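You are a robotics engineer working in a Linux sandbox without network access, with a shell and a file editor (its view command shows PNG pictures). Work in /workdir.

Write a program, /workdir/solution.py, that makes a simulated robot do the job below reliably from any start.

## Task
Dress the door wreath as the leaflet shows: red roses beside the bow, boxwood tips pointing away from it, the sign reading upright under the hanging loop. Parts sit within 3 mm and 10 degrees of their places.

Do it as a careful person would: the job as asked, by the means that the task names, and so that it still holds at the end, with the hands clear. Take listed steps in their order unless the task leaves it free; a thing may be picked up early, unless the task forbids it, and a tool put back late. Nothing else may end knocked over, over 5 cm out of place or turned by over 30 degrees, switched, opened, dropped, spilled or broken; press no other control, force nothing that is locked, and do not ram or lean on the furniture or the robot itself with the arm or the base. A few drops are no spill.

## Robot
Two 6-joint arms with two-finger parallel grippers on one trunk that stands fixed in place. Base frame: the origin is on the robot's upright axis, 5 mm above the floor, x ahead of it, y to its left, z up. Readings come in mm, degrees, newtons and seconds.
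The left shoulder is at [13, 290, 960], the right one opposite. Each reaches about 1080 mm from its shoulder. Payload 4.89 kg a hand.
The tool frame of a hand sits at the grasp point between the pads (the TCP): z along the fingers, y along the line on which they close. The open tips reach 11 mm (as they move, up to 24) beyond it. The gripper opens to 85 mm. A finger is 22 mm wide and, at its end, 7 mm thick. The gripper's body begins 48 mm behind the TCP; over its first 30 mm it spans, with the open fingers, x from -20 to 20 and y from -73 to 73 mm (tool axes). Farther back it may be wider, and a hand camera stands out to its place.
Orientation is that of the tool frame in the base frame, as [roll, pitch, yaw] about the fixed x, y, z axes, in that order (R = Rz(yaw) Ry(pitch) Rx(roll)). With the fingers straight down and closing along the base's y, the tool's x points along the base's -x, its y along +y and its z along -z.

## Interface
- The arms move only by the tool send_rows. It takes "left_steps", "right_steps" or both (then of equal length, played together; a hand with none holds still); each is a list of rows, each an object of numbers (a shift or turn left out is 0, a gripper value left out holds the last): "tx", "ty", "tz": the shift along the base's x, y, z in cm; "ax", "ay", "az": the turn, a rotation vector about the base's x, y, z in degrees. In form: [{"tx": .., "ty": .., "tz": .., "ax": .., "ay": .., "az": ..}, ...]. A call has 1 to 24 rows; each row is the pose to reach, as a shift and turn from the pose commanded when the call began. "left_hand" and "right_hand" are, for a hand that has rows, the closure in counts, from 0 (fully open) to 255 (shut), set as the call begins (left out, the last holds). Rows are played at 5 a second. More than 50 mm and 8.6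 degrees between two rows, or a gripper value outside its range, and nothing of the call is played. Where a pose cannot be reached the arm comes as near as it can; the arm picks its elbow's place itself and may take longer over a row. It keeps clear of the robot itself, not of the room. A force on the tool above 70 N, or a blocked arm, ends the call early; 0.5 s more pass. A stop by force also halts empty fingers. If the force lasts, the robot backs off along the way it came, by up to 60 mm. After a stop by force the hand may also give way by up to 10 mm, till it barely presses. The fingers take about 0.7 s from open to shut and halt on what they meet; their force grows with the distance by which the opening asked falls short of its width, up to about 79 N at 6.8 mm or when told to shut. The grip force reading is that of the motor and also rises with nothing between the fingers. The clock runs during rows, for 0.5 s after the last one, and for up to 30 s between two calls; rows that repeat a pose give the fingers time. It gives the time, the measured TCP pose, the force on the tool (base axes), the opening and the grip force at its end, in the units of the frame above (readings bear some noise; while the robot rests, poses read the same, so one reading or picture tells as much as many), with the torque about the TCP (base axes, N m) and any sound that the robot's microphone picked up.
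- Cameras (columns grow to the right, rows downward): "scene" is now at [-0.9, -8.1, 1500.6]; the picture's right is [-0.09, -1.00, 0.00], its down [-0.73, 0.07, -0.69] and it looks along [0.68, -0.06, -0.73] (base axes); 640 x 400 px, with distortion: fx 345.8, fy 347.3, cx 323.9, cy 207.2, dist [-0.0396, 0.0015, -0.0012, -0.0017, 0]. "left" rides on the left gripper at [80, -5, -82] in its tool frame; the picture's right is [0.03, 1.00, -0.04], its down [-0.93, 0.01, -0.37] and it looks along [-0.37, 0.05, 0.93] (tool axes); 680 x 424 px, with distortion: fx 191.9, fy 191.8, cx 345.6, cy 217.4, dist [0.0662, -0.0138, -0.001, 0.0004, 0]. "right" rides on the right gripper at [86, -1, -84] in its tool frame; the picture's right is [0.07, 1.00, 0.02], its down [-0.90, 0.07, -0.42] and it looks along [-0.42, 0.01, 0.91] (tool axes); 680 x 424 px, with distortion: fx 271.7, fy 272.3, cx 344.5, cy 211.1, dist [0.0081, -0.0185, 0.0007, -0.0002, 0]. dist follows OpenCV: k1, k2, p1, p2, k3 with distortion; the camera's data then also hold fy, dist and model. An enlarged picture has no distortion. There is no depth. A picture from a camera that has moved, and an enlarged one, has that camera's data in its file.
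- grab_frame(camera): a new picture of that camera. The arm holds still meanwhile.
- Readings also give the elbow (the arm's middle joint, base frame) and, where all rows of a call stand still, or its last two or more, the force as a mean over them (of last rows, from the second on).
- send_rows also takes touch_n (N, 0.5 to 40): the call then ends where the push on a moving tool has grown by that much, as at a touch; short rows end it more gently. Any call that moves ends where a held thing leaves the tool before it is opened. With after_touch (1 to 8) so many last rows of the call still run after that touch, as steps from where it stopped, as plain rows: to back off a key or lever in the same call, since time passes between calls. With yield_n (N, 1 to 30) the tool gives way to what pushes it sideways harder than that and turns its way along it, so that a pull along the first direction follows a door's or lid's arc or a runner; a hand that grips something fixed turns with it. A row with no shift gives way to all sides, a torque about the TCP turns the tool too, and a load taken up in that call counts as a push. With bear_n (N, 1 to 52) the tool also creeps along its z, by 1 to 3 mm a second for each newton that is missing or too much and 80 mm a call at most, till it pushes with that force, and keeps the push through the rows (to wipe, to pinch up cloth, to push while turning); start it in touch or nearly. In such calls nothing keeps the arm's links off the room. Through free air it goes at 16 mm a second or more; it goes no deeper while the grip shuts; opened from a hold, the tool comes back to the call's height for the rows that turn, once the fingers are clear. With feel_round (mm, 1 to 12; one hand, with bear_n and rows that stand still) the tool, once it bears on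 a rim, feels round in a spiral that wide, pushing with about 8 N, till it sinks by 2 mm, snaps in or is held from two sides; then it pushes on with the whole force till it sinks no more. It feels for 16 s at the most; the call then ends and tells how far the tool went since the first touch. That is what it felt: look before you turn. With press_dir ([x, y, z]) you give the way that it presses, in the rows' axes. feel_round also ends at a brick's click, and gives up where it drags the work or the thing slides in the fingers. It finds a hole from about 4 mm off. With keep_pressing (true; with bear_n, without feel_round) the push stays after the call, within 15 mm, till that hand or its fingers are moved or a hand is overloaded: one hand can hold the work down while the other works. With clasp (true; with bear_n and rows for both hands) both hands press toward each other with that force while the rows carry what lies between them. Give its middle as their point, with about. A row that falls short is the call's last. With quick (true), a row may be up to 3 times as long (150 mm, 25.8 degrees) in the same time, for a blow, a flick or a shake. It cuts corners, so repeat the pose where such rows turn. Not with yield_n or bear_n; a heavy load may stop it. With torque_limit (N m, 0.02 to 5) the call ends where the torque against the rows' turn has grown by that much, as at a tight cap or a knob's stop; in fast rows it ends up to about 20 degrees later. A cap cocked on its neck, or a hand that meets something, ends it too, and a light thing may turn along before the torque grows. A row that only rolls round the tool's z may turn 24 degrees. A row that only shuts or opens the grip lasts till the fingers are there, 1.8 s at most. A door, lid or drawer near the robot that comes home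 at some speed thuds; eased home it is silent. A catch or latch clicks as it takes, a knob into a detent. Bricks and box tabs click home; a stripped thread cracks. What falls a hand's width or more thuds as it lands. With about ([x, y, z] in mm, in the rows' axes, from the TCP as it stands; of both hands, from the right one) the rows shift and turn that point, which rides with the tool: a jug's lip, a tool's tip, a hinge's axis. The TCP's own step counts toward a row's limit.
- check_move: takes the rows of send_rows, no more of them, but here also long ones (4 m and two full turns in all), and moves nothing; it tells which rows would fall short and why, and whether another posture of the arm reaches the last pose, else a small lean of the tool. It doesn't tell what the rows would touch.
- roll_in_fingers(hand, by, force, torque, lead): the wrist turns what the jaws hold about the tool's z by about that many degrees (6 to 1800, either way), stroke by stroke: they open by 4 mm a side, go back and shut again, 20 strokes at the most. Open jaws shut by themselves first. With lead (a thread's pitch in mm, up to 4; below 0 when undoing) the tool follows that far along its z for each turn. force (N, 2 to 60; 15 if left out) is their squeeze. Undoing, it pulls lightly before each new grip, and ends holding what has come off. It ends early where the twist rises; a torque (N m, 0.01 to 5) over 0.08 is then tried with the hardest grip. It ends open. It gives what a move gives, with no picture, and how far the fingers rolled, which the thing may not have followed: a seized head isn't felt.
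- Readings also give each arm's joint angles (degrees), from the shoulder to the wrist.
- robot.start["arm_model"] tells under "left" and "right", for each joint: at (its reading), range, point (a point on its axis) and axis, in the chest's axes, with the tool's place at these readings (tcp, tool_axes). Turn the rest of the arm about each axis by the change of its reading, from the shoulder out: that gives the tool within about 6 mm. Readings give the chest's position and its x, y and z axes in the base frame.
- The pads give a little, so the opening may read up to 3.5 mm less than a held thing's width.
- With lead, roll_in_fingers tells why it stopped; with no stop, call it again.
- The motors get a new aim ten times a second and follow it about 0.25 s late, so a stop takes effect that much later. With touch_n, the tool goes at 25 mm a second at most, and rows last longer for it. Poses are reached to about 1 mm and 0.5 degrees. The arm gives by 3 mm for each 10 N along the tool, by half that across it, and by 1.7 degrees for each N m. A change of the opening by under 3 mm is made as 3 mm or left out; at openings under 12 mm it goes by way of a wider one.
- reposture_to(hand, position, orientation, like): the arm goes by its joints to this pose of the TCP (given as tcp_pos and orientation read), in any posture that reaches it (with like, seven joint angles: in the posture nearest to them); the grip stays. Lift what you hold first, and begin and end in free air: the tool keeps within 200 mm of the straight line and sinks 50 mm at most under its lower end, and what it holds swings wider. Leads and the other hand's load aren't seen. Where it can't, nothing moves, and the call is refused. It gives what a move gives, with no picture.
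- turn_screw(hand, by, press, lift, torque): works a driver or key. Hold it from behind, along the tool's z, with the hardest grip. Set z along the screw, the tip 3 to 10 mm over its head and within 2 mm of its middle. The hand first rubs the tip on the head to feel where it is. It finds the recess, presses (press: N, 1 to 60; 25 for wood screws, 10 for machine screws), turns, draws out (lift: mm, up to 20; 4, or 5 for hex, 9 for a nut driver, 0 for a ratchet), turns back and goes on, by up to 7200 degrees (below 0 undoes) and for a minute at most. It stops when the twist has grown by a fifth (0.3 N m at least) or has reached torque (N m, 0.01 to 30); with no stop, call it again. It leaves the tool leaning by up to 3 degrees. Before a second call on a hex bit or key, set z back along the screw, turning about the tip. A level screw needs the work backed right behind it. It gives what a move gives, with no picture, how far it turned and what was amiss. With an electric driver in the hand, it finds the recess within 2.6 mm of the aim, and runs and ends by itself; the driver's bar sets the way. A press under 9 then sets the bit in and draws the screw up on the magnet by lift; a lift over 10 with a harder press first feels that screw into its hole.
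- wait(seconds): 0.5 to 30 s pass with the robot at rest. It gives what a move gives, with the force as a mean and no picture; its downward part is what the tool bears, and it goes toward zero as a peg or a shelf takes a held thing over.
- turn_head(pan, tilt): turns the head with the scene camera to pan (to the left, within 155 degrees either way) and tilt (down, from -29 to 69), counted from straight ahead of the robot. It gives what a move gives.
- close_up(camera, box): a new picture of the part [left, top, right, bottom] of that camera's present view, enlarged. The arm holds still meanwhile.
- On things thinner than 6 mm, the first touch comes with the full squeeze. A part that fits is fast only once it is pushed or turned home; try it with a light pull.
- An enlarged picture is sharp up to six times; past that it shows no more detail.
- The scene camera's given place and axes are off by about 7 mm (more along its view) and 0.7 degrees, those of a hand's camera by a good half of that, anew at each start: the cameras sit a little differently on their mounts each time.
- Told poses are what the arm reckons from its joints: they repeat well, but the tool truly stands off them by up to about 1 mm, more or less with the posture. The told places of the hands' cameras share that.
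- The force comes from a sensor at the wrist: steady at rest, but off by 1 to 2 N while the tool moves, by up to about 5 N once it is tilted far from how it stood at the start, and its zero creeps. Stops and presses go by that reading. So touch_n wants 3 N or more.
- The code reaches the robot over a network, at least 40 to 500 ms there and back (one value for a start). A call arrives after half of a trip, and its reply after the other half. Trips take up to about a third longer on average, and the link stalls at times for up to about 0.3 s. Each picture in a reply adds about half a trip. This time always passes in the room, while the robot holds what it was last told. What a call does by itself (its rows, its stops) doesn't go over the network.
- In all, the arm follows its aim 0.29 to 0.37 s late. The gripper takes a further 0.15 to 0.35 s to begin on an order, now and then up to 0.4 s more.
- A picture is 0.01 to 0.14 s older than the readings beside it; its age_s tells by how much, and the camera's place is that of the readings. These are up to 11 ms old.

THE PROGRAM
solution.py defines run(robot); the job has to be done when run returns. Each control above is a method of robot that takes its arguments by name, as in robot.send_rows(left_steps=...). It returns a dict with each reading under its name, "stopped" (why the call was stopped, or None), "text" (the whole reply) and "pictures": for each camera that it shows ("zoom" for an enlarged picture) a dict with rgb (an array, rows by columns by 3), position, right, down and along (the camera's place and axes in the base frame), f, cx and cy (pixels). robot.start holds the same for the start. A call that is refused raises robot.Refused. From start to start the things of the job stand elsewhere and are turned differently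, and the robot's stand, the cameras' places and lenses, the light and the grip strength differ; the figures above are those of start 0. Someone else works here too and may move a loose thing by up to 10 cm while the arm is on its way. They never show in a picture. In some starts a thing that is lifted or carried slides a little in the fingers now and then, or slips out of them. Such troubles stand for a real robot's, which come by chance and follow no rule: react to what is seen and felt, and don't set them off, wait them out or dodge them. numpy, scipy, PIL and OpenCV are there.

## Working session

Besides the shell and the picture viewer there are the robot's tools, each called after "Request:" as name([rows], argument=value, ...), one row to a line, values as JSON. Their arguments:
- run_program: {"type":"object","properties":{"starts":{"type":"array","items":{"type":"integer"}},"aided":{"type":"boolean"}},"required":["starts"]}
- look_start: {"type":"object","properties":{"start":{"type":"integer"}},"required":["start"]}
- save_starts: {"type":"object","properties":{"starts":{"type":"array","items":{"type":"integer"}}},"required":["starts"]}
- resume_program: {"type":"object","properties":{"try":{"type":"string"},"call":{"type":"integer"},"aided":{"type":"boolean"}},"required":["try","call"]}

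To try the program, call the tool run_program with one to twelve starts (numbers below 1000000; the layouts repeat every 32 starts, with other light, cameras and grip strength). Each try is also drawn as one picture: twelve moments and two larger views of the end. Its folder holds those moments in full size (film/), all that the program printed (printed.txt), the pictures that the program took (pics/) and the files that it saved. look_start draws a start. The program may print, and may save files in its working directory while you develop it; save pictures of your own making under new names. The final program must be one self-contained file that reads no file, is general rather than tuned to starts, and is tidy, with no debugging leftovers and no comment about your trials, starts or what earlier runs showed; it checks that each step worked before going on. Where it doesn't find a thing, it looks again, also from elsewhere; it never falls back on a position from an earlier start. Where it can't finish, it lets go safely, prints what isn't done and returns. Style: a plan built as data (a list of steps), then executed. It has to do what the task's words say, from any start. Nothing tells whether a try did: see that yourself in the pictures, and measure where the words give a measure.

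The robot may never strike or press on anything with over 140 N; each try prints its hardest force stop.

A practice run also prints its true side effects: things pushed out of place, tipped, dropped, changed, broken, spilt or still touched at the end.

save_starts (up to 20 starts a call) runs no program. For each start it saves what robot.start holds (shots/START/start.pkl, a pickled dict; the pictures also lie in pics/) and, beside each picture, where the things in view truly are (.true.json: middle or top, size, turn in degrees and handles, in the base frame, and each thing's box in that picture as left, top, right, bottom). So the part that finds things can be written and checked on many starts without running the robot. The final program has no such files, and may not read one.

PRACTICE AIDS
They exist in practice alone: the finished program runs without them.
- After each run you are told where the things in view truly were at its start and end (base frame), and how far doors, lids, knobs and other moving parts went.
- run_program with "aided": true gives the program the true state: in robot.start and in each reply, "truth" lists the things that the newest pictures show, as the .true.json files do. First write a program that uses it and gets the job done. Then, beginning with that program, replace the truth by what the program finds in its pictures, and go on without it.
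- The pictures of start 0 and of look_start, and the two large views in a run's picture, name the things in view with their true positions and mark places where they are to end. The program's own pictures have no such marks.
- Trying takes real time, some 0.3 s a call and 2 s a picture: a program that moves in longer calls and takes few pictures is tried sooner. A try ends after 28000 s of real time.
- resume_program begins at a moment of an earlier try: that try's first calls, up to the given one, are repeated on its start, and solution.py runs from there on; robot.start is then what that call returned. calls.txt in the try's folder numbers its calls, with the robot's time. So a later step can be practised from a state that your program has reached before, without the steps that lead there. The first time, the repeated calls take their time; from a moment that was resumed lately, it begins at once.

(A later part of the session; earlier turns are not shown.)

```bash
cd /workdir; cat w/src/c_parts.py
```

```text
# ------------------------------------------------------------------------------------ the parts


def turned(*profile, sides=16):
    """The corners of a solid of revolution about z, from (radius, height) pairs."""
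    ring = direction((np.arange(sides) + 0.5) * 360 / sides, 90)
    return np.vstack([ring * radius + UP * height for radius, height in profile])


def block(xs, ys, zs):
    return np.array(list(product(xs, ys, zs)), float)


def stem(sides):
    radius = STEM_WIDTH / 2 / np.cos(np.pi / sides)
    return "wood", turned((radius, 0), (radius, 2 - STEM_LENGTH), (0.62 * radius, -STEM_LENGTH),
                          sides=sides)


def rose_pieces():
    return [("plain", turned((15.8, 0), (15.8, 1.2))), ("body", turned((15.5, 1.2), (17, 14))),
            ("curled", turned((17, 14), (14, 17), (4, 20))), stem(16)]


def berry_pieces():
    return [("body", turned((10, 2.5), (12.4, 6), (12.4, 9), (11.3, 16), (2.5, 22.5))),
            ("dark", turned((8.5, 0), (9.2, 2.5))), stem(16)]


def boxwood_pieces():
    sections = [(-21.5, -12, 12, 9, 17), (-9.5, -18, 21, 3, 20), (25, -22, 20, 1, 26),
                (33, -5, 3, 5, 14)]
    leaves = [(x, y * wide, z) for x, right, left, low, top in sections for y in (right, left)
              for wide, z in ((0.8 + x / 200, low), (1, 0.57 * top), (0.58, top))]
    collar = turned((6, -29.5), (6, -21), sides=10)[:, ::-1] + 7.5 * UP
    return [("body", np.array(leaves)), ("wood", collar),
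            ("dark", block((-27, 7), (-5.5, 5.5), (0, 3))), stem(4)]


def bow_pieces():
    loop = [(7, 11), (20, 17), (33, 24), (39, 21.5), (40.5, 12), (39, 2), (33, 0), (20, 4), (7, 9)]
    edges = [block([x], (-6 - 0.26 * x, 6 + 0.26 * x), [z]) for x, z in loop]
    half = [np.vstack(pair) for pair in zip(edges, edges[1:])]
    half.append(np.array([(1.5, -11, 4), (9, -8, 4), (35.5, -34.5, 3), (21, -44, 3)]))
    knot = np.vstack([block((-7.5, 7.5), (-8, 8), (2, 17.5)), block((-5, 5), (-10.5, 10.5), (2, 17.5)),
                      block((-5, 5), (-8, 8), (0, 19.5))])
    return [("body", knot), *[("body", piece * (side, 1, 1)) for piece in half for side in (1, -1)],
            stem(4)]


def sign_pieces():
    half = np.array([-0.5, 0.5])
    return [("body", block(SIGN_LENGTH * half, SIGN_WIDTH * half, (0, SIGN_THICKNESS)))]


@dataclass(frozen=True)
class Pinch:
    """A way to take a part: the point between the pads, the axis along which they close, the
    part's width there, how far past the point the fingertips may go (best first), and a cost."""
    point: tuple
    axis: int
    width: float
    depths: tuple
    cost: float = 0.0


@dataclass(frozen=True)
class Kind:
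    colour: str
    pieces: callable
    pinches: list
    round: bool = False
    soft: bool = False
    least_cover: float = 0.68
    upright_share: float = 0.98


ROSE = dict(pieces=rose_pieces, pinches=[Pinch((0, 0, 10), 1, 33.5, (7, 4, 1))], round=True,
            soft=True, least_cover=0.8)
KINDS = {
    "red": Kind("red", **ROSE),
    "cream": Kind("cream", **ROSE),
    "berry": Kind("red", berry_pieces, [Pinch((0, 0, 10), 1, 25.5, (8, 5.5, 3))], round=True,
                  upright_share=0.94),
    "boxwood": Kind("leaf", boxwood_pieces, [
        Pinch((6, 0, 10), 1, 46.5, (8, 5, 2)), Pinch((16, 0, 10), 1, 47, (8, 5, 2), 0.7),
        Pinch((1.5, 0, 9), 0, 63, (7, 4), 3),
        *[Pinch((21, y, 12), 2, 25, (8, 4), 6) for y in (-8, 8)]]),
    "bow": Kind("red", bow_pieces, [
        Pinch((0, 0, 12), 1, 21, (6.5, 4, 2)),
        *[Pinch((x, 0, 12), 2, 24, (4, 0), 5) for x in (-30, 30)]], soft=True),
    "sign": Kind("paint", sign_pieces, [
        Pinch((x, 0, 4), 1, SIGN_WIDTH, (6, 4, 2), (x / 25) ** 2) for x in range(-48, 49, 12)],
        upright_share=0.99),
}


class Shape:
    """A kind of part at the kit's scale, as convex pieces. The origin is the point that comes to
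    lie on the frame (the root of a pick's stem), and z points up from there."""

    def __init__(self, name, scale):
        self.name, self.kind, self.scale = name, KINDS[name], scale
        self.pieces = [(material, scale * corners) for material, corners in self.kind.pieces()]
        self.corners = np.vstack([corners for _, corners in self.pieces])
        self.middle = scale * np.array({"bow": (0, -6, 10), "sign": (0, 0, 4)}.get(name, (0, 0, 10)))
        self.radius = norm(self.corners - self.middle).max()

    def bodies(self, where):
        return [carry(where, corners) for _, corners in self.pieces]

    def balls(self, where):
        """Small balls (x, y, z, radius) spread over the part."""
        ends = self.corners[np.argmax(self.corners @ block(*[(-1, 0, 1)] * 3).T, axis=0)]
        ends = np.unique(np.round(ends / 8), axis=0) * 8
        points = np.vstack([ends, (ends[:, :1] * (0.5, 0, 0))[abs(ends[:, 0]) > 60], self.middle])
        return np.column_stack([carry(where, points), np.full(len(points), 7.0)])

    def layer(self, shot, density):
        """How much each pixel looks like the part's body."""
        colours = shot.colours
        if self.name == "sign":
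            return cv2.morphologyEx(cv2.medianBlur(colours["paint"], 5), cv2.MORPH_CLOSE,
                                    disc(min(9 * density, 30)))
        if self.name == "boxwood":
            return np.maximum(colours["leaf"], 0.7 * colours["dark"])
        return colours[self.kind.colour]


def climb(merit, steps, tries):
    """Maximise a function near zero; the rows of steps span the first trials."""
    simplex = np.vstack([np.zeros(len(steps)), np.eye(len(steps))])
    best = minimize(lambda v: -merit(v @ steps), simplex[0], method="Nelder-Mead", options={
        "initial_simplex": simplex, "maxfev": tries, "xatol": 0.02, "fatol": np.inf})
    return -best.fun, best.x @ steps


class Match:
    """Scores poses of a shape by drawing it over the colours of several pictures, each cut down
    to the surroundings of some points. With squash, the shape is that much narrower along y."""
    MATERIALS = (None, "body", "curled", "plain", "wood", "dark")

    def __init__(self, shape, shots, around, margin, density=1.2, body_weight=1.0, squash=1.0):
        self.shape, self.density, self.body_weight = shape, density, body_weight
        ends = np.cumsum([0] + [len(corners) for _, corners in shape.pieces])
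        self.spans = [(self.MATERIALS.index(material), slice(a, b))
                      for (material, _), a, b in zip(shape.pieces, ends, ends[1:])]
        self.middles = np.array([corners.mean(0) for _, corners in shape.pieces])
        self.views = [self.cut(shot, np.atleast_2d(around), margin, squash) for shot in shots]

    def cut(self, shot, around, margin, squash):
        density = shot.pixels_per_mm(around.mean(0))
        zoom = self.density / density
        pixels = zoom * np.clip(shot.project(around), 0, shot.size)
        corner = pixels.min(0) - margin * self.density
        size = (np.ptp(pixels, axis=0) + 2 * margin * self.density).astype(int)
        cut = np.column_stack([zoom * np.eye(2), -corner])
        lens = np.vstack([np.column_stack([np.diag(shot.focal), shot.middle]), UP])
        matrix = np.vstack([cut, UP]) @ lens @ inv(shot.pose)[:3] * (1, squash, 1, 1)

        def crop(layer, outside=0.0):
            layer = cv2.GaussianBlur(layer.astype(np.float32), (0, 0), max(0.3 / zoom, 0.7))
            return cv2.warpAffine(layer, cut, size.tolist(), borderValue=outside)

        colours = shot.colours
        dark = np.maximum.reduce([colours[name] for name in ("dark", "paint", "leaf")])
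        body, wood, dark = (2 * crop(layer) - 1
                            for layer in (self.shape.layer(shot, density), colours["wood"], dark))
        stale = crop(shot.unchanged)
        body, wood, dark = (layer - stale * np.maximum(layer + 0.3, 0) for layer in (body, wood, dark))
        wood -= 1.1 * np.maximum(cv2.morphologyEx(wood, cv2.MORPH_OPEN, disc(7.5 * self.density)), 0)
        inner = cv2.erode((body > 0).astype(np.float32), disc(2 * self.density))
        grain = cv2.GaussianBlur(crop(shot.grain) * inner, (0, 0), 1.5 * self.density)
        grain /= cv2.GaussianBlur(inner, (0, 0), 1.5 * self.density) + 1e-3
        curl = 0.5 * inner * (2 * ramp(grain, 0.01, 0.035) - 1)
        gains = self.body_weight * np.array([0 * body, body, body + curl, body - curl, wood, dark])
        gains[self.MATERIALS.index("wood")] = wood
        gains = (gains - crop(shot.screened) * np.minimum(gains, 0)) * (1 - crop(shot.hidden, 1.0))
        return matrix, gains, np.arange(body.size).reshape(body.shape)

    def draw(self, where, view, drift=0.0):
        """For each pixel, the offset of its material's layer among the gains."""
        matrix, _, cells = view
        matrix = matrix @ where
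        points = self.shape.corners @ matrix[:, :3].T + matrix[:, 3]
        pixels = points[:, :2] / np.maximum(points[:, 2:], 5) + (drift * self.density, 0)
        pixels = (16 * pixels).astype(np.int32)
        canvas = np.zeros(cells.shape, np.int32)
        for piece in np.argsort(-self.middles @ matrix[2, :3]):
            material, span = self.spans[piece]
            cv2.fillConvexPoly(canvas, cv2.convexHull(pixels[span]), material * cells.size,
                               cv2.LINE_8, 4)
        return canvas

    def score(self, where, drift=0.0):
        return sum(view[1].take(self.draw(where, view, drift) + view[2]).sum() for view in self.views)

    def agreement(self, where, drift=0.0, material=None):
        """For each picture: how much of the drawn shape (or of one material) has the right
        colour, and how much of a band round it has the body's colour too."""
        result = []
        for view in self.views:
            _, gains, cells = view
            canvas = self.draw(where, view, drift)
            inside = canvas == self.MATERIALS.index(material) * cells.size if material else canvas > 0
            near, far = (cv2.dilate(inside.astype(np.uint8), disc(r * self.density)) for r in (2, 5))
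            result.append([np.sum(values > 0.01) / max(np.sum(abs(values) > 0.01), 1)
                           for values in (gains.take(canvas + cells)[inside], gains[1][far > near])])
        return np.array(result).T

    def refine(self, where, reach=1.0, tries=200, tilting=True):
        """The best pose near a given one, with its score."""
        pivot, angle = pose(at=self.shape.middle), min(15, 600 / self.shape.radius)
        free = [tilting, tilting, not self.shape.kind.round, True, True, True]
        steps = reach * np.diag([angle] * 3 + [4] * 3)[free]
        before, after = where @ pivot, inv(pivot)
        score, v = climb(lambda v: self.score(before @ nudge(v) @ after), steps, tries)
        return score, before @ nudge(v) @ after

    def settle(self, where):
        """Polish a pose; one that looks as good upright is taken to be upright."""
        for reach in (-0.4, 0.2):
            score, where = self.refine(where, reach)
        level = righted(where @ pose(at=self.shape.middle)) @ pose(at=-self.shape.middle)
        level_score, level = self.refine(level, 0.4, tilting=False)
        return level if level_score > self.shape.kind.upright_share * score else where

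    def search(self, middle):
        """The best pose, however it is turned, of a shape whose middle is near a point."""
        is_round = self.shape.kind.round
        ups = direction(137.5 * np.arange(100), np.degrees(np.arccos(np.linspace(1, -1, 100))))
        axes = rot("ZY", np.column_stack([heading(ups), angle_between(ups, UP)]))
        if not is_round:
            axes = (axes[:, None] @ rot("z", np.arange(0, 360, 20))).reshape(-1, 3, 3)
        poses = pose(axes, middle) @ pose(at=-self.shape.middle)
        poses = poses[np.argsort([-self.score(where) for where in poses])]
        found = []
        while len(poses) and len(found) < (8 if is_round else 20):
            found.append(self.refine(poses[0], tries=110))
            apart = (angle_between(poses[0, :3, 2], poses[:, :3, 2]) if is_round
                     else norm(turn_between(poses[0], poses)))
            poses = poses[apart > 40]
        found = [self.refine(where, 0.7) for _, where in sorted(found, key=itemgetter(0))[-3:]]
        return self.settle(max(found, key=itemgetter(0))[1])


def common_view(shots, layers, points):
    """The least value that the pictures show at each point, and how many of them see it."""
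    values = np.array([shot.sample(np.where(shot.hidden, np.inf, layer).astype(np.float32), points,
                                   outside=np.inf) for shot, layer in zip(shots, layers)])
    count = np.isfinite(values).sum(0)
    return np.where(count > 0, values.min(0), 0), count


def disc_mean(layer, outer, inner=-1.0):
    steps = np.arange(-int(outer), int(outer) + 1)
    radius = norm(grid(steps, steps))
    kernel = ((radius <= outer) & (radius > inner)).astype(np.float32)
    return cv2.filter2D(layer.astype(np.float32), -1, kernel / kernel.sum())


def table_map(shots, layers, frame, heights, cell):
    """(points, values): what pictures agree on at some heights over the table round the frame."""
    steps = np.arange(-600, 601, cell)
    points = grid(steps, steps, frame.scale * np.array(heights)) + (*frame.middle[:2], frame.table)
    values, count = common_view(shots, layers, points)
    return points, values * np.minimum(0.1 + 0.45 * count, 1)


def spot_picks(shape, shots, frame):
    """Points where overview pictures seem to show this kind of pick, the likeliest first."""
    cell = 4.0
    layers = [shot.colours[shape.kind.colour] for shot in shots]
    points, values = table_map(shots, layers, frame, (14, 25, 36), cell)
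    inner, clear = shape.scale / cell * np.array(
        {"bow": (36, 54), "boxwood": (18, 40), "berry": (10, 18)}.get(shape.name, (15, 24)))
    score = disc_mean(values, inner) - 0.9 * disc_mean(values, clear + 3, clear)
    score *= (2.0 if shape.name == "bow" else 1.0) * ramp(norm((points - frame.middle)[..., :2]), 800, 450)
    found = []
    while len(found) < 5 and score.max() > 0.25:
        found.append(points[np.unravel_index(np.argmax(score), score.shape)])
        score[norm((points - found[-1])[..., :2]) < clear * cell] = 0
    return [pose(at=point - shape.middle) for point in found]


def spot_sign(shape, shots, frame):
    """Rough poses, either way round, of long dark green patches in overview pictures."""
    layers = [shape.layer(shot, shot.local_density(frame.table)) for shot in shots]
    points, values = table_map(shots, layers, frame, [RAIL_HEIGHT], 3.0)
    mask = cv2.morphologyEx((values[..., 0] > 0.4).astype(np.uint8), cv2.MORPH_CLOSE, disc(4))
    mask = cv2.morphologyEx(mask, cv2.MORPH_OPEN, disc(2))
    _, labels, boxes, _ = cv2.connectedComponentsWithStats(cv2.dilate(mask, disc(4)))
    found = []
    for label in 1 + np.argsort(-boxes[1:, 4])[:3]:
        patch = points[(labels == label) & (mask > 0), 0]
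        along = np.linalg.svd(patch - patch.mean(0), full_matrices=False)[2][0]
        if 120 < np.ptp(patch @ along) < 300:
            found.append(pose(rot("z", heading(along)), patch.mean(0) - shape.middle))
    return found


def locate_pick(shape, shots, guess, table):
    """The pose of a pick that close pictures show near a guess, or None."""
    steps = np.arange(-60, 61, 3.0)
    near = carry(guess, shape.middle)
    points = grid(steps, steps, np.arange(2, CLUTTER_HEIGHT + 10, 3.0)) + (*near[:2], table)
    values, count = common_view(shots, [shot.colours[shape.kind.colour] for shot in shots], points)
    solid = values * (count >= len(shots) - 1)
    heap = ndimage.gaussian_filter(solid, shape.radius / 8, mode="constant")
    heap *= ramp(norm((points - near)[..., :2]), 110, 10)
    middle = points[np.unravel_index(np.argmax(heap), heap.shape)]
    weights = solid * (norm(points - middle) < 0.8 * shape.radius)
    if weights.sum() < 60:
        return None
    middle = np.tensordot(weights, points, 3) / weights.sum()
    match = Match(shape, shots, middle, shape.radius + 18)
    where = match.search(middle)
    cover, spill = match.agreement(where)
    log("locate", shape.name, where[:3, 3], angle_between(where[:3, 2], UP), 100 * cover, 100 * spill)
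    fits = cover.mean() > shape.kind.least_cover and cover.min() > 0.45 and spill.mean() < 0.42
    return where if fits else None


def reads_forward(shape, shots, where):
    """How much better the sign's letters fit along its x axis than against it."""
    along = np.arange(-95.0, 95.1)
    ink = np.any([(along > a) & (along < b) for a, b in LETTERS], axis=0)
    points = carry(where, shape.scale * grid(along, np.arange(-9, 10), [SIGN_THICKNESS])[:, :, 0])
    lead = 0.0
    for shot in shots:
        seen = shot.sees(points).all(1)
        light = shot.sample(shot.smooth[..., 0], points).max(1)[seen]
        if seen.sum() > 80:
            lead += np.corrcoef(light, ink[seen])[0, 1] - np.corrcoef(light, ink[::-1][seen])[0, 1]
    return lead / len(shots)


def locate_sign(shape, shots, guess):
    """The pose of the sign near a guess, with x in its reading direction, or None."""
    match = Match(shape, shots, carry(guess, shape.corners), 45, density=0.7)
    where = match.refine(match.refine(guess, 3.0, tilting=False)[1], -1.0)[1]
    match = Match(shape, shots, carry(where, shape.corners), 10, density=1.6)
    where = match.settle(where)
    cover, spill = match.agreement(where)
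    lead = reads_forward(shape, shots, where)
    log("sign", where[:3, 3], heading(where[:3, 0]), angle_between(where[:3, 2], UP), 100 * cover, 100 * spill, lead * 100)
    if cover.min() < 0.8 or spill.mean() > 0.3 or not abs(lead) > 0.1:
        return None
    return where if lead > 0 else where @ pose(rot("z", 180))


def locate_in_hand(shape, own, sides, guess, squash):
    """The pose of a held pick in the tool's frame, or None. The pictures (one by the hand's own
    camera, several from the side while it rolled) have their poses in that frame; all the side
    views may be off by the same drift."""
    pivot = pose(at=shape.middle)
    around = carry(guess, shape.middle), shape.radius + 15
    match = Match(shape, [own, *sides], *around, density=1.6, body_weight=0.4, squash=squash)
    leans = [np.eye(3), *turn(25 * np.vstack([np.eye(3), -np.eye(3)]))]
    _, where = max((match.refine(guess @ pivot @ pose(lean) @ inv(pivot), tries=130) for lean in leans),
                   key=itemgetter(0))
    for reach in (-0.5, 0.2):
        _, where = match.refine(where, reach)
    cover = match.agreement(where)[0]
    pivot = pose(at=-shape.scale * STEM_LENGTH / 2 * UP)
    match = Match(shape, sides, (where @ pivot)[:3, 3], 15, density=6, body_weight=0.15, squash=squash)
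    drift = 0.0
    for reach in (1.0, -0.4, 0.15):
        before = where @ pivot
        steps = reach * np.diag([5, 5, 0, 1, 1, 1, 1])[[0, 1, 3, 4, 5, 6]]
        _, v = climb(lambda v: match.score(before @ nudge(v) @ inv(pivot), drift + v[6]), steps, 220)
        where, drift = before @ nudge(v) @ inv(pivot), drift + v[6]
    stem_cover = match.agreement(where, drift, "wood")[0]
    log("in hand", (inv(guess) @ where)[:3, 3], turn_between(guess, where), "drift", drift, 100 * cover, 100 * stem_cover)
    return where if np.median(cover) > 0.6 and np.sort(stem_cover)[1] > 0.75 else None
```

```bash
cd /workdir; cat w/src/d_motion.py
```

```text
# ------------------------------------------------------------------------------------ motion


def box_distance(points, low, high):
    return norm(np.maximum(np.maximum(np.subtract(low, points), points - np.asarray(high)), 0))


class Room:
    """What the arms have to keep clear of."""

    def __init__(self, middle, table):
        self.middle, self.table, self.stand = middle, table, None

    def stand_distance(self, points):
        if self.stand is None:
            return np.where(norm((points - self.middle)[..., :2]) < 150, np.inf,
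                            points[..., 2] - self.table - 285)
        sheet, half, length = self.stand
        local = (points - sheet[:3, 3]) @ sheet[:3, :3]
        behind = (points - sheet[:3, 3]) @ np.cross(UP, sheet[:3, 0])
        wedge = np.maximum(box_distance(local, (-half, -300, -300), (half, length, 0)),
                           points[..., 2] - self.table - length * sheet[2, 1])
        return np.minimum(wedge - 10, 260 - behind)

    def sheet_patches(self):
        """The leaflet's face, as small convex bodies."""
        if self.stand is None:
            return []
        sheet, half, length = self.stand
        xs, ys = np.linspace(-half, half, 7), np.linspace(12, length, 5)
        return [carry(sheet, block(xs[i:i + 2], ys[j:j + 2], [0])) for i, j in np.ndindex(6, 4)]

    def clearance(self, points, floor):
        """Distance to the things on the table (as high as floor), to the leaflet, to whatever
        stands beyond the work, and to the robot's trunk."""
        height = points[..., 2] - self.table
        beyond = np.maximum(640 - norm((points - self.middle)[..., :2]), height - 220)
        room = np.where(points[..., 0] < 300, np.inf, np.minimum(beyond, self.stand_distance(points)))
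        trunk = np.minimum(box_distance(points, (-120, -620, 600), (220, 620, 810)),
                           box_distance(points, (-100, -100, 0), (90, 100, 1600)))
        return np.minimum.reduce([height - floor, room, trunk])


class Arms:
    """Moves the arms along checked paths and takes pictures with the hand cameras."""

    def __init__(self, robot):
        self.robot, self.state, self.room = robot, robot.start, None
        self.lens = {camera: Shot(camera, data) for camera, data in robot.start["pictures"].items()}
        self.mount = {hand: inv(self.tool(hand)) @ self.lens[hand].pose for hand in SIDE}
        self.correction = {hand: np.eye(4) for hand in SIDE}
        self.tint = {hand: Tint() for hand in SIDE}
        self.load = {hand: np.zeros((0, 4)) for hand in SIDE}
        self.dice = np.random.default_rng(0)

    def tool(self, hand):
        return pose(rot("xyz", self.state[hand + "_orientation"]), self.state[hand + "_tcp_pos"])

    def opening(self, hand):
        return float(np.clip(self.state[hand + "_width"], 0, FULL_OPENING))

    def force(self, hand):
        return np.array(self.state[hand + "_ft_force"], float)

    def angles(self, hand):
        return posture(hand, self.tool(hand))[0][0]

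    def effort(self, hand, tools, start=None):
        """Roughly the seconds that it takes to reach each pose."""
        start = self.tool(hand) if start is None else start
        change = abs(posture(hand, tools)[0] - posture(hand, start)[0])
        return np.maximum(norm(change[:, 3:]) / 40, norm(tools[..., :3, 3] - start[..., :3, 3]) / 230)

    def balls(self, hand, tool):
        """Balls over a whole arm and what it holds."""
        _, middles, radii = arm_links(hand, posture(hand, tool)[0])
        opening = self.opening(hand)
        own = np.vstack([finger_balls(opening), body_balls(opening), self.load[hand]])
        return np.vstack([middles[0], carry(tool, own[:, :3])]), np.r_[radii, own[:, 3]]

    def clearance(self, hand, tools, opening=None, low=False, other=True, load=None):
        """The free space round the arm at each pose, minus infinity where it is out of reach.
        With low, the hand and its load may go down among the things on the table. The other
        arm counts where it is (True), not at all (False) or at a given pose."""
        tools = tools.reshape(-1, 4, 4)
        q, fine = posture(hand, tools)
        result = np.full(len(tools), -np.inf)
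        if not fine.any():
            return result
        tools = tools[fine]
        opening = self.opening(hand) if opening is None else opening
        _, links, link_radii = arm_links(hand, q[fine])
        body = body_balls(opening)
        ends = np.vstack([finger_balls(opening), self.load[hand] if load is None else load])
        own = np.vstack([body, ends])
        middles = np.concatenate([links, carry(tools, own[:, :3])], 1)
        radii = np.r_[link_radii, own[:, 3]]
        floor = np.full(len(radii), CLUTTER_HEIGHT)
        if low:
            floor[len(link_radii):], floor[-len(ends):] = 3, -100
        free = (self.room.clearance(middles, floor) - radii).min(1)

        def gap(a, a_radii, b, b_radii):
            squares = (np.sum(a * a, -1)[..., None] + np.sum(b * b, -1)[..., None, :]
                       - 2 * a @ np.swapaxes(b, -1, -2))
            return (np.sqrt(np.maximum(squares, 0)) - a_radii[:, None] - b_radii).min((1, 2))

        free = np.minimum(free, gap(middles[:, len(link_radii):], own[:, 3],
                                    links[:, :13], link_radii[:13]) - 10)
        if other is not False:
            there = self.tool(OTHER[hand]) if other is True else other
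            free = np.minimum(free, gap(middles, radii, *self.balls(OTHER[hand], there)) - 20)
        result[fine] = free
        return result

    def play(self, hand, path, **options):
        """Send poses as rows; gives the reason if the robot stopped early."""
        start = self.tool(hand)
        for first in range(0, len(path), 24):
            piece = np.asarray(path[first:first + 24])
            steps = np.hstack([(piece[:, :3, 3] - start[:3, 3]) / 10, turn_between(start, piece)])
            rows = [dict(zip(("tx", "ty", "tz", "ax", "ay", "az"), map(float, s))) for s in steps]
            try:
                self.state = self.robot.send_rows(**{hand + "_steps": rows}, **options)
            except self.robot.Refused as refusal:
                raise Setback(f"a move was refused: {refusal}") from refusal
            if self.state["stopped"]:
                return self.state["stopped"]
            start = piece[-1]
        return None

    def line(self, hand, goal, step=30.0, rest=1, **options):
        """Go straight to a pose, by so many mm a row."""
        return self.play(hand, straight(self.tool(hand), goal, step)[1:] + [goal] * rest, **options)

    def set_opening(self, hand, opening, rows=4):
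        self.play(hand, [self.tool(hand)] * rows, **{hand + "_hand": closure(opening)})

    def route(self, hand, goal, other=True):
        """A free path of poses to the goal, or None."""
        start = self.tool(hand)
        need = min(0.0, self.clearance(hand, start, other=other)[0] - 1.0)
        need = max(need, -25.0)

        def detours():
            yield []
            for rise in (50, 120, 220):
                top = max(start[2, 3], goal[2, 3]) + rise
                vias = [shifted(end, UP * (top - end[2, 3])) for end in (start, goal)]
                yield from ([vias[0]], [vias[1]], vias)
            ends = posture(hand, np.array([start, goal]))[0]
            for _ in range(25):
                q = ends[0] + (ends[1] - ends[0]) * self.dice.uniform(0, 1, 6)
                q += self.dice.normal((0, -15, 8, 0, 0, 0), (10, 10, 15, 15, 15, 10))
                yield list(arm_links(hand, q[None])[0])

        for vias in detours():
            stops = [start, *vias, goal]
            if not posture(hand, np.array(stops[1:]))[1].all():
                continue
            for direct in (True, False):
                path = np.concatenate([sweep(hand, a, b, direct) for a, b in zip(stops, stops[1:])])
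                dense = np.concatenate([path, halfway(np.concatenate([[start], path]))[1:]])
                if self.clearance(hand, dense, other=other).min() >= need:
                    return list(path)
        return None

    def go(self, hand, goal, rest=2, opening=None, make_way=True):
        """Move through free air, sending the other arm aside if that is what it takes."""
        path = self.route(hand, goal)
        if path is None and make_way and not len(self.load[OTHER[hand]]):
            self.park(OTHER[hand])
            path = self.route(hand, goal)
        if path is None:
            raise NoWay(f"no free path for the {hand} arm")
        options = {} if opening is None else {hand + "_hand": closure(opening)}
        stopped = self.play(hand, path + [goal] * rest, **options)
        if stopped:
            raise Setback(stopped)
        if norm(self.tool(hand)[:3, 3] - goal[:3, 3]) > 6:
            raise Setback(f"the {hand} arm fell short of its goal")

    def park(self, hand):
        """Draw an arm up and back, to its own side of the work."""
        toward = heading(self.room.middle - shoulder(hand))
        places = grid(toward + SIDE[hand] * np.array([50, 40, 30]), [480, 420], [330, 400],
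                      [self.angles(hand)[5] * 0.5, 0]).reshape(-1, 4)
        at = shoulder(hand) + places[:, 1:2] * direction(places[:, 0], 90)
        at[:, 2] = self.room.table + places[:, 2]
        tools = pose(rot("z", places[:, 0] + SIDE[hand] * 17 + places[:, 3]) @ TOOL_DOWN, at)
        free = self.clearance(hand, tools) > 0
        if not free.any():
            raise NoWay(f"no place to rest the {hand} arm")
        self.go(hand, tools[np.argmax(free)], rest=0, make_way=False)

    def viewpoints(self, hand, target, distance, azimuth, slant, roll=None, avoid=()):
        """Tool poses, best first, whose camera sees the target from about the given direction
        (and from well apart from the directions to avoid), with their costs."""
        count = 1500
        wish = direction(azimuth, slant)
        sight = unit(wish + self.dice.normal(size=(count, 3)) * self.dice.uniform(0, 0.6, (count, 1)))
        away = distance * self.dice.uniform(1, 1.25, count)
        axes = (swing(UP, sight) @ rot("z", self.dice.uniform(0, 360, count)) @ TOOL_DOWN
                @ rot("x", -self.dice.uniform(5, 14, count)))
        tools = pose(axes, target + sight * away[:, None]) @ inv(self.mount[hand])
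        q, fine = posture(hand, tools)
        cost = angle_between(sight, wish) / 6 + 0.5 * self.effort(hand, tools) + (away / distance - 1) * 3
        if roll is not None:
            cost += abs(q[:, 5] - roll) / 15
        for used in avoid:
            cost += np.maximum(42 - angle_between(sight, used), 0) / 2.5
        order = np.flatnonzero(fine & (sight[:, 2] > 0.5))
        order = order[np.argsort(cost[order])]
        order = order[self.clearance(hand, tools[order], FULL_OPENING, other=False) > 5]
        return tools[order], cost[order]

    def look(self, hand, target, radius, distance, azimuth, slant, **wishes):
        """Move a hand camera to see a target, and take its picture."""
        tools, _ = self.viewpoints(hand, target, distance, azimuth, slant, **wishes)
        if not len(tools):
            raise NoWay(f"the {hand} camera cannot get a view")
        tools = tools[:12]
        free = self.clearance(hand, tools) > 5
        if not free[:4].any() and not len(self.load[OTHER[hand]]):
            self.park(OTHER[hand])
            free = self.clearance(hand, tools) > 5
        self.go(hand, tools[np.argmax(free)], opening=None if len(self.load[hand]) else FULL_OPENING)
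        return self.shoot(hand, target, radius)

    def shoot(self, hand, target, radius, holder=None):
        """An enlarged picture, from where the hand is, of a ball round the target. A picture of
        what a hand (the holder) has in its fingers gets its pose in that tool's frame."""
        lens = self.lens[hand]
        lens.pose = self.tool(hand) @ self.mount[hand] @ self.correction[hand]
        middle, half = lens.project(target), max(radius * lens.pixels_per_mm(target), 20)
        low, high = np.maximum(middle - half, 0), np.minimum(middle + half, lens.size)
        if np.any(high - low < 10):
            raise NoWay("the target is out of the camera's view")
        try:
            reply = self.robot.close_up(camera=hand, box=[int(v) for v in (*low, *high)])
        except self.robot.Refused as refusal:
            raise Setback(f"a picture was refused: {refusal}") from refusal
        shot = Shot(hand, reply["pictures"]["zoom"], self.correction[hand], self.tint[hand])
        for arm in SIDE:
            fingers = shot.covered(gripper_blocks(self.tool(arm), self.opening(arm)), 1.5)
            if arm == holder:
                shot.screened = fingers
            else:
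                shot.hidden |= fingers
        if holder is None:
            shot.hide(self.room.sheet_patches())
            shot.hide([middle + radius * carry(pose(shot.pose[:3, :3]), turned((1, 0)))
                       for middle, radius in zip(*self.balls(OTHER[hand], self.tool(OTHER[hand])))])
        else:
            shot.pose = inv(self.tool(holder)) @ shot.pose
        return shot

    def station(self, holder):
        """Where one hand shows its load to the other's camera: (holder's poses, onlooker's pose).
        The holder points down and rolls; the onlooker sees the load level, between its fingers."""
        onlooker, options = OTHER[holder], []
        for _ in range(40):
            offset = self.dice.normal(size=3) * (90, 90, 0)
            spot = np.array([*self.room.middle[:2], self.room.table + 128]) + offset
            facing = posture(holder, pose(TOOL_DOWN, spot))[0][0, 0]
            shown = pose(rot("z", facing + np.array([-114, -38, 38, 114])) @ TOOL_DOWN, spot)
            if self.clearance(holder, np.concatenate([shown, shifted(shown, 50 * UP)]), other=False,
                              load=np.array([[0, 0, 0, 60.0]])).min() < 5:
                continue
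            azimuth, dip, away = self.dice.uniform((0, 30, 200), (360, 42, 260), (120, 3)).T
            sight = direction(azimuth, 90)
            axes = rot("ZY", np.column_stack([azimuth, 90 + dip]))
            tools = pose(axes, spot - 28 * UP - sight * away[:, None]) @ pose(at=-self.mount[onlooker][:3, 3])
            free = np.min([self.clearance(onlooker, tools, FULL_OPENING, other=there)
                           for there in [*shown, *halfway(shown), *shifted(shown[::3], 50 * UP)]], axis=0)
            q = posture(onlooker, tools)[0]
            beyond = spot + sight[:, None] * np.arange(50, 600, 50)[:, None]
            cost = (away / 60 + norm(offset) / 80 + norm(q[:, 3:5]) / 40 + ramp(free, 25, 5)
                    + 2 * ramp(self.room.stand_distance(beyond).min(1), 90, 0))
            cost[free < 5] = np.inf
            options.append((cost.min(), shown, tools[np.argmin(cost)]))
        cost, shown, watching = min(options, key=itemgetter(0), default=(np.inf, None, None))
        if not np.isfinite(cost):
            raise NoWay("no room to show a part to the other camera")
        return shown, watching


def closure(opening):
    """The gripper's counts for an opening."""
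    return int(round(np.interp(opening, (0, FULL_OPENING), (255, 0))))


def straight(start, goal, step):
    shift, twist = goal[:3, 3] - start[:3, 3], turn_between(start, goal)
    count = int(max(1, np.ceil(norm(shift) / step), np.ceil(norm(twist) / 8)))
    share = np.linspace(0, 1, count + 1)[:, None]
    return list(pose(turn(twist * share) @ start[:3, :3], start[:3, 3] + shift * share))


def rolled(start, goal):
    """Rows to a goal; those that only roll the tool may be longer."""
    if norm((goal - start)[:3, 3]) > 2:
        return straight(start, goal, 30)[1:]
    angle = turn_between(start, goal) @ start[:3, 2]
    return list(start @ pose(rot("z", np.linspace(0, angle, int(abs(angle) / 20) + 2)[1:])))


def halfway(path):
    a, b = path[:-1], path[1:]
    return pose(turn(turn_between(a, b) / 2) @ a[:, :3, :3], (a[:, :3, 3] + b[:, :3, 3]) / 2)


def sweep(hand, start, goal, direct):
    """Rows from one pose to another that turn the joints evenly; with direct, the TCP keeps to
    the straight line."""
    ends = posture(hand, np.array([start, goal]))[0]
    count = 1
    while True:
        share = np.linspace(0, 1, count + 1)[:, None]
        path = arm_links(hand, ends[0] + (ends[1] - ends[0]) * share)[0]
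        if direct:
            path[:, :3, 3] = start[:3, 3] + (goal[:3, 3] - start[:3, 3]) * share
        longest = max(norm(np.diff(path[:, :3, 3], axis=0)).max() / 46,
                      norm(turn_between(path[:-1], path[1:])).max() / 8.2)
        if longest <= 1:
            return path[1:]
        count = max(count + 1, int(count * longest))
```

```bash
cd /workdir; cat w/src/e_grasp.py
```

```text
# ------------------------------------------------------------------------------------ grasps


class Relief:
    """The heights of whatever lies on the table round a point."""
    CELL, REACH = 2.5, 200.0

    def __init__(self, middle, frame):
        steps = np.arange(-self.REACH, self.REACH + 1, self.CELL)
        self.frame = frame
        self.ground = grid(steps, steps, [0])[:, :, 0] + (*middle[:2], frame.table)
        self.height = np.zeros(self.ground.shape[:2])

    def ceiling(self, shot):
        """For each pixel, the greatest height that a thing of its colour can have."""
        colours, density = shot.colours, shot.local_density(self.frame.table)
        cream = cv2.morphologyEx(colours["cream"], cv2.MORPH_OPEN, disc(4 * density))
        paint = cv2.morphologyEx(cv2.medianBlur(colours["paint"], 5), cv2.MORPH_CLOSE, disc(4 * density))
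        heights = [(colours["felt"], FELT_HEIGHT), (colours["wood"], RAIL_HEIGHT),
                   (paint, RAIL_HEIGHT + SIGN_THICKNESS), (cream, 44), (colours["dark"], 44),
                   (colours["red"], CLUTTER_HEIGHT), (colours["leaf"], CLUTTER_HEIGHT)]
        ceiling = np.max([(layer > 0.5) * np.float32(height) for layer, height in heights], axis=0)
        return self.frame.scale * cv2.morphologyEx(ceiling, cv2.MORPH_CLOSE, disc(1.5 * density))

    def carve(self, overview, close=(), without=()):
        """Leave standing what no picture shows to be empty. Close pictures overrule the older
        overview, and the bodies given as without do not count."""
        levels = np.arange(0.5, CLUTTER_HEIGHT / self.CELL) * self.CELL
        points = self.ground[:, :, None] + levels[:, None] * UP
        limit, count = common_view(overview, map(self.ceiling, overview), points)
        limit[count == 0] = RAIL_HEIGHT
        if close:
            own = [shot.covered(without, 2.5) for shot in close]
            ceilings = [np.maximum(self.ceiling(shot), 99.0 * mask) for shot, mask in zip(close, own)]
            near, count = common_view(close, ceilings, points)
            limit = np.where(count > 1, near, limit)
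            behind = sum(shot.sample(mask, points) for shot, mask in zip(close, own))
            limit[(behind >= 3) | (limit == 99)] = 0
        self.height = np.max((limit > levels) * (levels + self.CELL / 2), axis=2)
        self.height = ndimage.grey_opening(self.height, (2, 2))
        return self

    def add_wreath(self, bodies):
        """Put in the frame and the convex bodies of the parts that sit on it."""
        scale = self.frame.scale
        local = carry(inv(self.frame.pose), self.ground)[..., :2] / scale
        ring = (norm(local) > INNER_RADIUS) & (norm(local) < OUTER_RADIUS)
        self.height[ring & (self.height < scale * RAIL_HEIGHT + self.CELL)] = scale * FRAME_HEIGHT
        for side in (1, -1):
            self.height[norm(local - (side * PEG_X, PEG_Y)) < 4] = scale * (FRAME_HEIGHT + PEG_HEIGHT)
        for corners in bodies:
            near = norm((self.ground - corners.mean(0))[..., :2]) < norm(np.ptp(corners, axis=0))
            faces = ConvexHull(corners, qhull_options="QJ").equations
            room = -(self.ground[near] @ faces[:, :3].T + faces[:, 3])
            roofs = faces[:, 2] > 1e-3
            top = (room[:, roofs] / faces[roofs, 2]).min(1, initial=CLUTTER_HEIGHT)
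            within = (room - top[:, None] * faces[:, 2]).min(1) > -0.3
            self.height[near] = np.maximum(self.height[near], top * within)
        return self

    @cached_property
    def distances(self):
        """Signed distances to the relief, on a grid of boxes that stands on the table."""
        levels = np.arange(0.5, 42) * self.CELL
        above = levels - self.height[..., None]
        outside, inside = (ndimage.distance_transform_edt(side) for side in (above > 0, above <= 0))
        rough = self.CELL * np.where(above > 0, outside - 0.5, 0.5 - inside)
        return np.where(abs(above) < abs(rough) + self.CELL / 2, above, rough)

    def distance(self, points):
        cells = (points - self.ground[0, 0]) / self.CELL - 0.5 * UP
        found = ndimage.map_coordinates(self.distances, np.moveaxis(cells, -1, 0), order=1, mode="nearest")
        return np.maximum(found, points[..., 2] - self.frame.table - self.height.max())

    def clearance(self, tools, opening):
        """The free space round the hand at each pose; far below zero where it meets the table."""
        fingers, body = carry(tools, finger_points(opening)), body_balls(opening)
        free = np.minimum(self.distance(fingers).min(1),
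                          (self.distance(carry(tools, body[:, :3])) - body[:, 3]).min(1))
        return np.where(fingers[..., 2].min(1) < self.frame.table + 1.2, -99, free)


def crowding(clearance, wanted=4.0):
    return (np.maximum(wanted - clearance, 0) / 2) ** 2


def tilt(tools):
    return angle_between(tools[..., :3, 2], -UP)


def backed(tools, by):
    return tools @ pose(at=-by * UP)


def spins(shape):
    """The turns about the stem that leave a shape as it is."""
    return pose(rot("z", np.arange(0, 360, 15 if shape.kind.round else 360)))


def holds(shape):
    """Tool poses in a part's frame that pinch it, with the points pinched, widths and costs."""
    found = []
    for pinch in shape.kind.pinches:
        point, width = shape.scale * np.array(pinch.point), shape.scale * pinch.width
        base = [rot("z", 90), np.eye(3), rot("x", 90)][pinch.axis] @ TOOL_DOWN
        for flip, swivel, depth, aside in product((0,) if shape.kind.round else (0, 180),
                                                  range(-180, 180, 12), pinch.depths, (0, -4, 4)):
            tool = pose(base @ rot("ZY", (flip, swivel)), point)
            found.append((tool @ pose(at=(aside, 0, shape.scale * depth - tip_reach(width))), point, width,
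                          pinch.cost + 0.35 * (pinch.depths[0] - depth) + 0.2 * abs(aside)))
    return [np.array(column) for column in zip(*found)]


@dataclass
class Grasp:
    hand: str
    shape: Shape
    tool: np.ndarray
    held: np.ndarray
    width: float
    opening: float
    direct: bool


class Planner:
    """Chooses how a part is taken, seated or laid down."""
    RELEASE = 6.0

    def __init__(self, arms, frame, overview, seated):
        self.arms, self.frame, self.overview, self.seated = arms, frame, overview, seated
        self.wreath = Relief(frame.middle, frame).add_wreath(seated)
        self.loose = Relief(frame.middle, frame).carve(overview).add_wreath(seated)

    def strain(self, hand, tools, opening):
        """The cost of working at each pose with an arm; infinite where that cannot be done."""
        nothing = np.zeros((0, 4))
        free = self.arms.clearance(hand, tools, opening, low=True, other=False, load=nothing)
        hover = shifted(backed(tools, 25), 45 * UP)
        free = np.minimum(free, self.arms.clearance(hand, hover, opening, True, False, nothing))
        q = posture(hand, tools)[0]
        cost = (q[:, 5] / 170) ** 4 + ramp(q[:, 2], 40, 15) + ramp(free, 15, 0)
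        return np.where(free > 0, cost, np.inf)

    def seatings(self, hand, shape, holds, width, seats):
        """For each hold, the best way to seat the part: (cost, seat number, tool pose). The tool
        may stop a little short, where the stem is guided and the part drops the rest."""
        places = np.array([self.frame.seat(seat) for seat in seats])[:, None] @ spins(shape)
        shorts = np.array([0.0, 2.0, 4.0, 6.0])
        tools = (places[:, :, None] @ pose(at=shorts[:, None] * UP)) @ holds[:, None, None, None]
        cost = (tilt(tools) / 25) ** 2 + 0.5 * shorts + 0.25 * np.arange(len(seats))[:, None, None]
        tools, cost = tools.reshape(-1, 4, 4), cost.ravel()
        cost[tilt(tools) > 62] = np.inf
        for opening in (width - 3, width + self.RELEASE):
            live = np.isfinite(cost)
            free = self.wreath.clearance(tools[live], opening)
            cost[live] += np.where(free > 0, crowding(free, 2.5), np.inf)
        live = np.isfinite(cost)
        cost[live] += np.minimum(0.5 * crowding(self.loose.clearance(tools[live], opening), 0), 6)
        cost[live] += self.strain(hand, tools[live], opening)
        cost, tools = cost.reshape(len(holds), -1), tools.reshape(len(holds), -1, 4, 4)
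        best, rows = cost.argmin(1), np.arange(len(holds))
        return cost[rows, best], best * len(seats) // cost.shape[1], tools[rows, best]

    def grasp(self, shape, where, shots, seats, failed):
        """The best grasp of a part that lies at where, unlike those that have failed."""
        relief = Relief(where[:3, 3], self.frame).carve(self.overview, shots, shape.bodies(where))
        relief.add_wreath(self.seated)
        in_part, points, widths, costs = holds(shape)
        attitudes = rot("YX", grid(np.arange(-32, 59, 6), np.arange(-42, 43, 14)).reshape(-1, 2))
        leftover = angle_between(in_part[:, None, 2, :3], (attitudes @ TOOL_DOWN)[:, 2]).min(1)
        best_cost, best = np.inf, None
        for width in np.unique(widths):
            mine = np.flatnonzero(widths == width)
            skews = np.array([0, -11, 11, -22, 22])
            pivots = pose(in_part[mine, :3, :3], points[mine])
            skewed = pivots[:, None] @ pose(rot("x", skews)) @ (inv(pivots) @ in_part[mine])[:, None]
            tools = where @ spins(shape) @ skewed[:, :, None]
            cost = costs[mine, None, None] + (skews[:, None] / 11) ** 2 + (tilt(tools) / 35) ** 2
            live = tilt(tools) < 62
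            tools, cost, number = tools[live], cost[live], mine[np.nonzero(live)[0]]
            shut = relief.clearance(tools, width)
            tools, cost, number, shut = (values[shut > -9] for values in (tools, cost, number, shut))
            if not len(tools):
                continue
            openings = np.minimum(width + np.array([13, 7]), FULL_OPENING)
            tight = [extra + crowding(np.min([relief.clearance(backed(tools, by), opening)
                                              for by in (0, 12, 25)] + [shut + 2], axis=0))
                     for opening, extra in zip(openings, (0, 1.2))]
            cost += np.min(tight, axis=0)
            used = np.unique(number)
            for hand in SIDE:
                seating = np.full(len(in_part), np.inf)
                seating[used] = self.seatings(hand, shape, in_part[used], width, seats)[0]
                detour = 13 + leftover / 4
                total = cost + self.strain(hand, tools, openings[0]) + np.minimum(seating, detour)[number]
                for tool in failed:
                    unlike = norm(turn_between(tool, tools)) / 30 + norm((tools - tool)[:, :3, 3]) / 30
                    total += 4 * np.exp(-unlike ** 2)
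                i = np.argmin(total)
                if total[i] < best_cost:
                    best_cost = total[i]
                    best = Grasp(hand, shape, tools[i], inv(in_part[number[i]]), width,
                                 openings[np.argmin(tight, axis=0)[i]], (seating < detour)[number[i]])
                    info = (cost[i], shut[i], np.min(tight, axis=0)[i], seating[number[i]], leftover[number[i]])
        if best is None:
            raise Setback(f"no way to take the {shape.name}")
        log("grasp", best.hand, best_cost, info, "tilt", tilt(best.tool), "hold", tilt(best.held), best.width, best.opening, best.direct)
        return best

    def free_spots(self):
        """Points of bare table or felt, with the free radius round each."""
        spots = []
        for colour, height in (("grey", 0), ("felt", FELT_HEIGHT)):
            layers = [cv2.medianBlur(shot.colours[colour], 5) for shot in self.overview]
            points, values = table_map(self.overview, layers, self.frame, [height], 5.0)
            points, away = points[:, :, 0], norm((points - self.frame.middle)[:, :, 0, :2])
            bare = (values[..., 0] > 0.3) & (away > OUTER_RADIUS) & (away < 520)
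            bare &= self.arms.room.stand_distance(points + 30 * UP) > 40
            room = 5.0 * ndimage.distance_transform_edt(bare)
            spots += [(point, radius) for point, radius
                      in zip(points[::3, ::3].reshape(-1, 3), room[::3, ::3].ravel()) if radius > 25]
        return spots

    def resting(self, grasp):
        """A tool pose that sets the held part on a free spot, as upright as can be."""
        hand, shape, here = grasp.hand, grasp.shape, self.arms.tool(grasp.hand)[:3, 3]

        def drawback(spot):
            point, radius = spot
            return (abs(norm((point - shoulder(hand))[:2]) - 600) / 100 + norm(point - here) / 300
                    + 6 * ramp(radius, shape.radius + 45, shape.radius))

        axes = rot("ZYX", grid(np.arange(0, 360, 20), np.arange(-66, 67, 4),
                               np.arange(-48, 49, 6)).reshape(-1, 3)) @ TOOL_DOWN
        lean = angle_between(axes @ grasp.held[:3, 2], UP)
        cost = lean / 4 + (tilt(pose(axes)) / 40) ** 2
        keep = np.argsort(cost)[:3000]
        axes, cost = axes[keep], cost[keep]
        middle = axes @ carry(grasp.held, shape.middle)
        lowest = (carry(grasp.held, shape.corners) @ axes[:, 2].T).min(0)
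        spots, options = sorted(self.free_spots(), key=drawback), []
        while spots and len(options) < 3:
            point = spots[0][0]
            tools = pose(axes, point - np.column_stack([middle[:, :2], lowest]))
            relief = Relief(point, self.frame).carve(self.overview).add_wreath(self.seated)
            rises = np.array([0, 3, 7])
            tools = pose(at=rises[:, None, None] * UP) @ tools
            total = (cost + 0.6 * rises[:, None]).ravel() + drawback(spots[0])
            tools = tools.reshape(-1, 4, 4)
            free = relief.clearance(tools, min(grasp.width + 8, FULL_OPENING))
            total += np.where(free > 0, crowding(free, 3), np.inf) + self.strain(hand, tools, grasp.width)
            options.append((total.min(), tools[np.argmin(total)]))
            spots = [spot for spot in spots if norm(spot[0] - point) > 70]
        total, tool = min(options, key=itemgetter(0), default=(np.inf, None))
        if not np.isfinite(total):
            raise Setback("no free spot to lay the part on")
        log("rest", total, tool[:3, 3], "tilt", tilt(tool), "lean", angle_between((tool @ grasp.held)[:3, 2], UP))
        return tool
```

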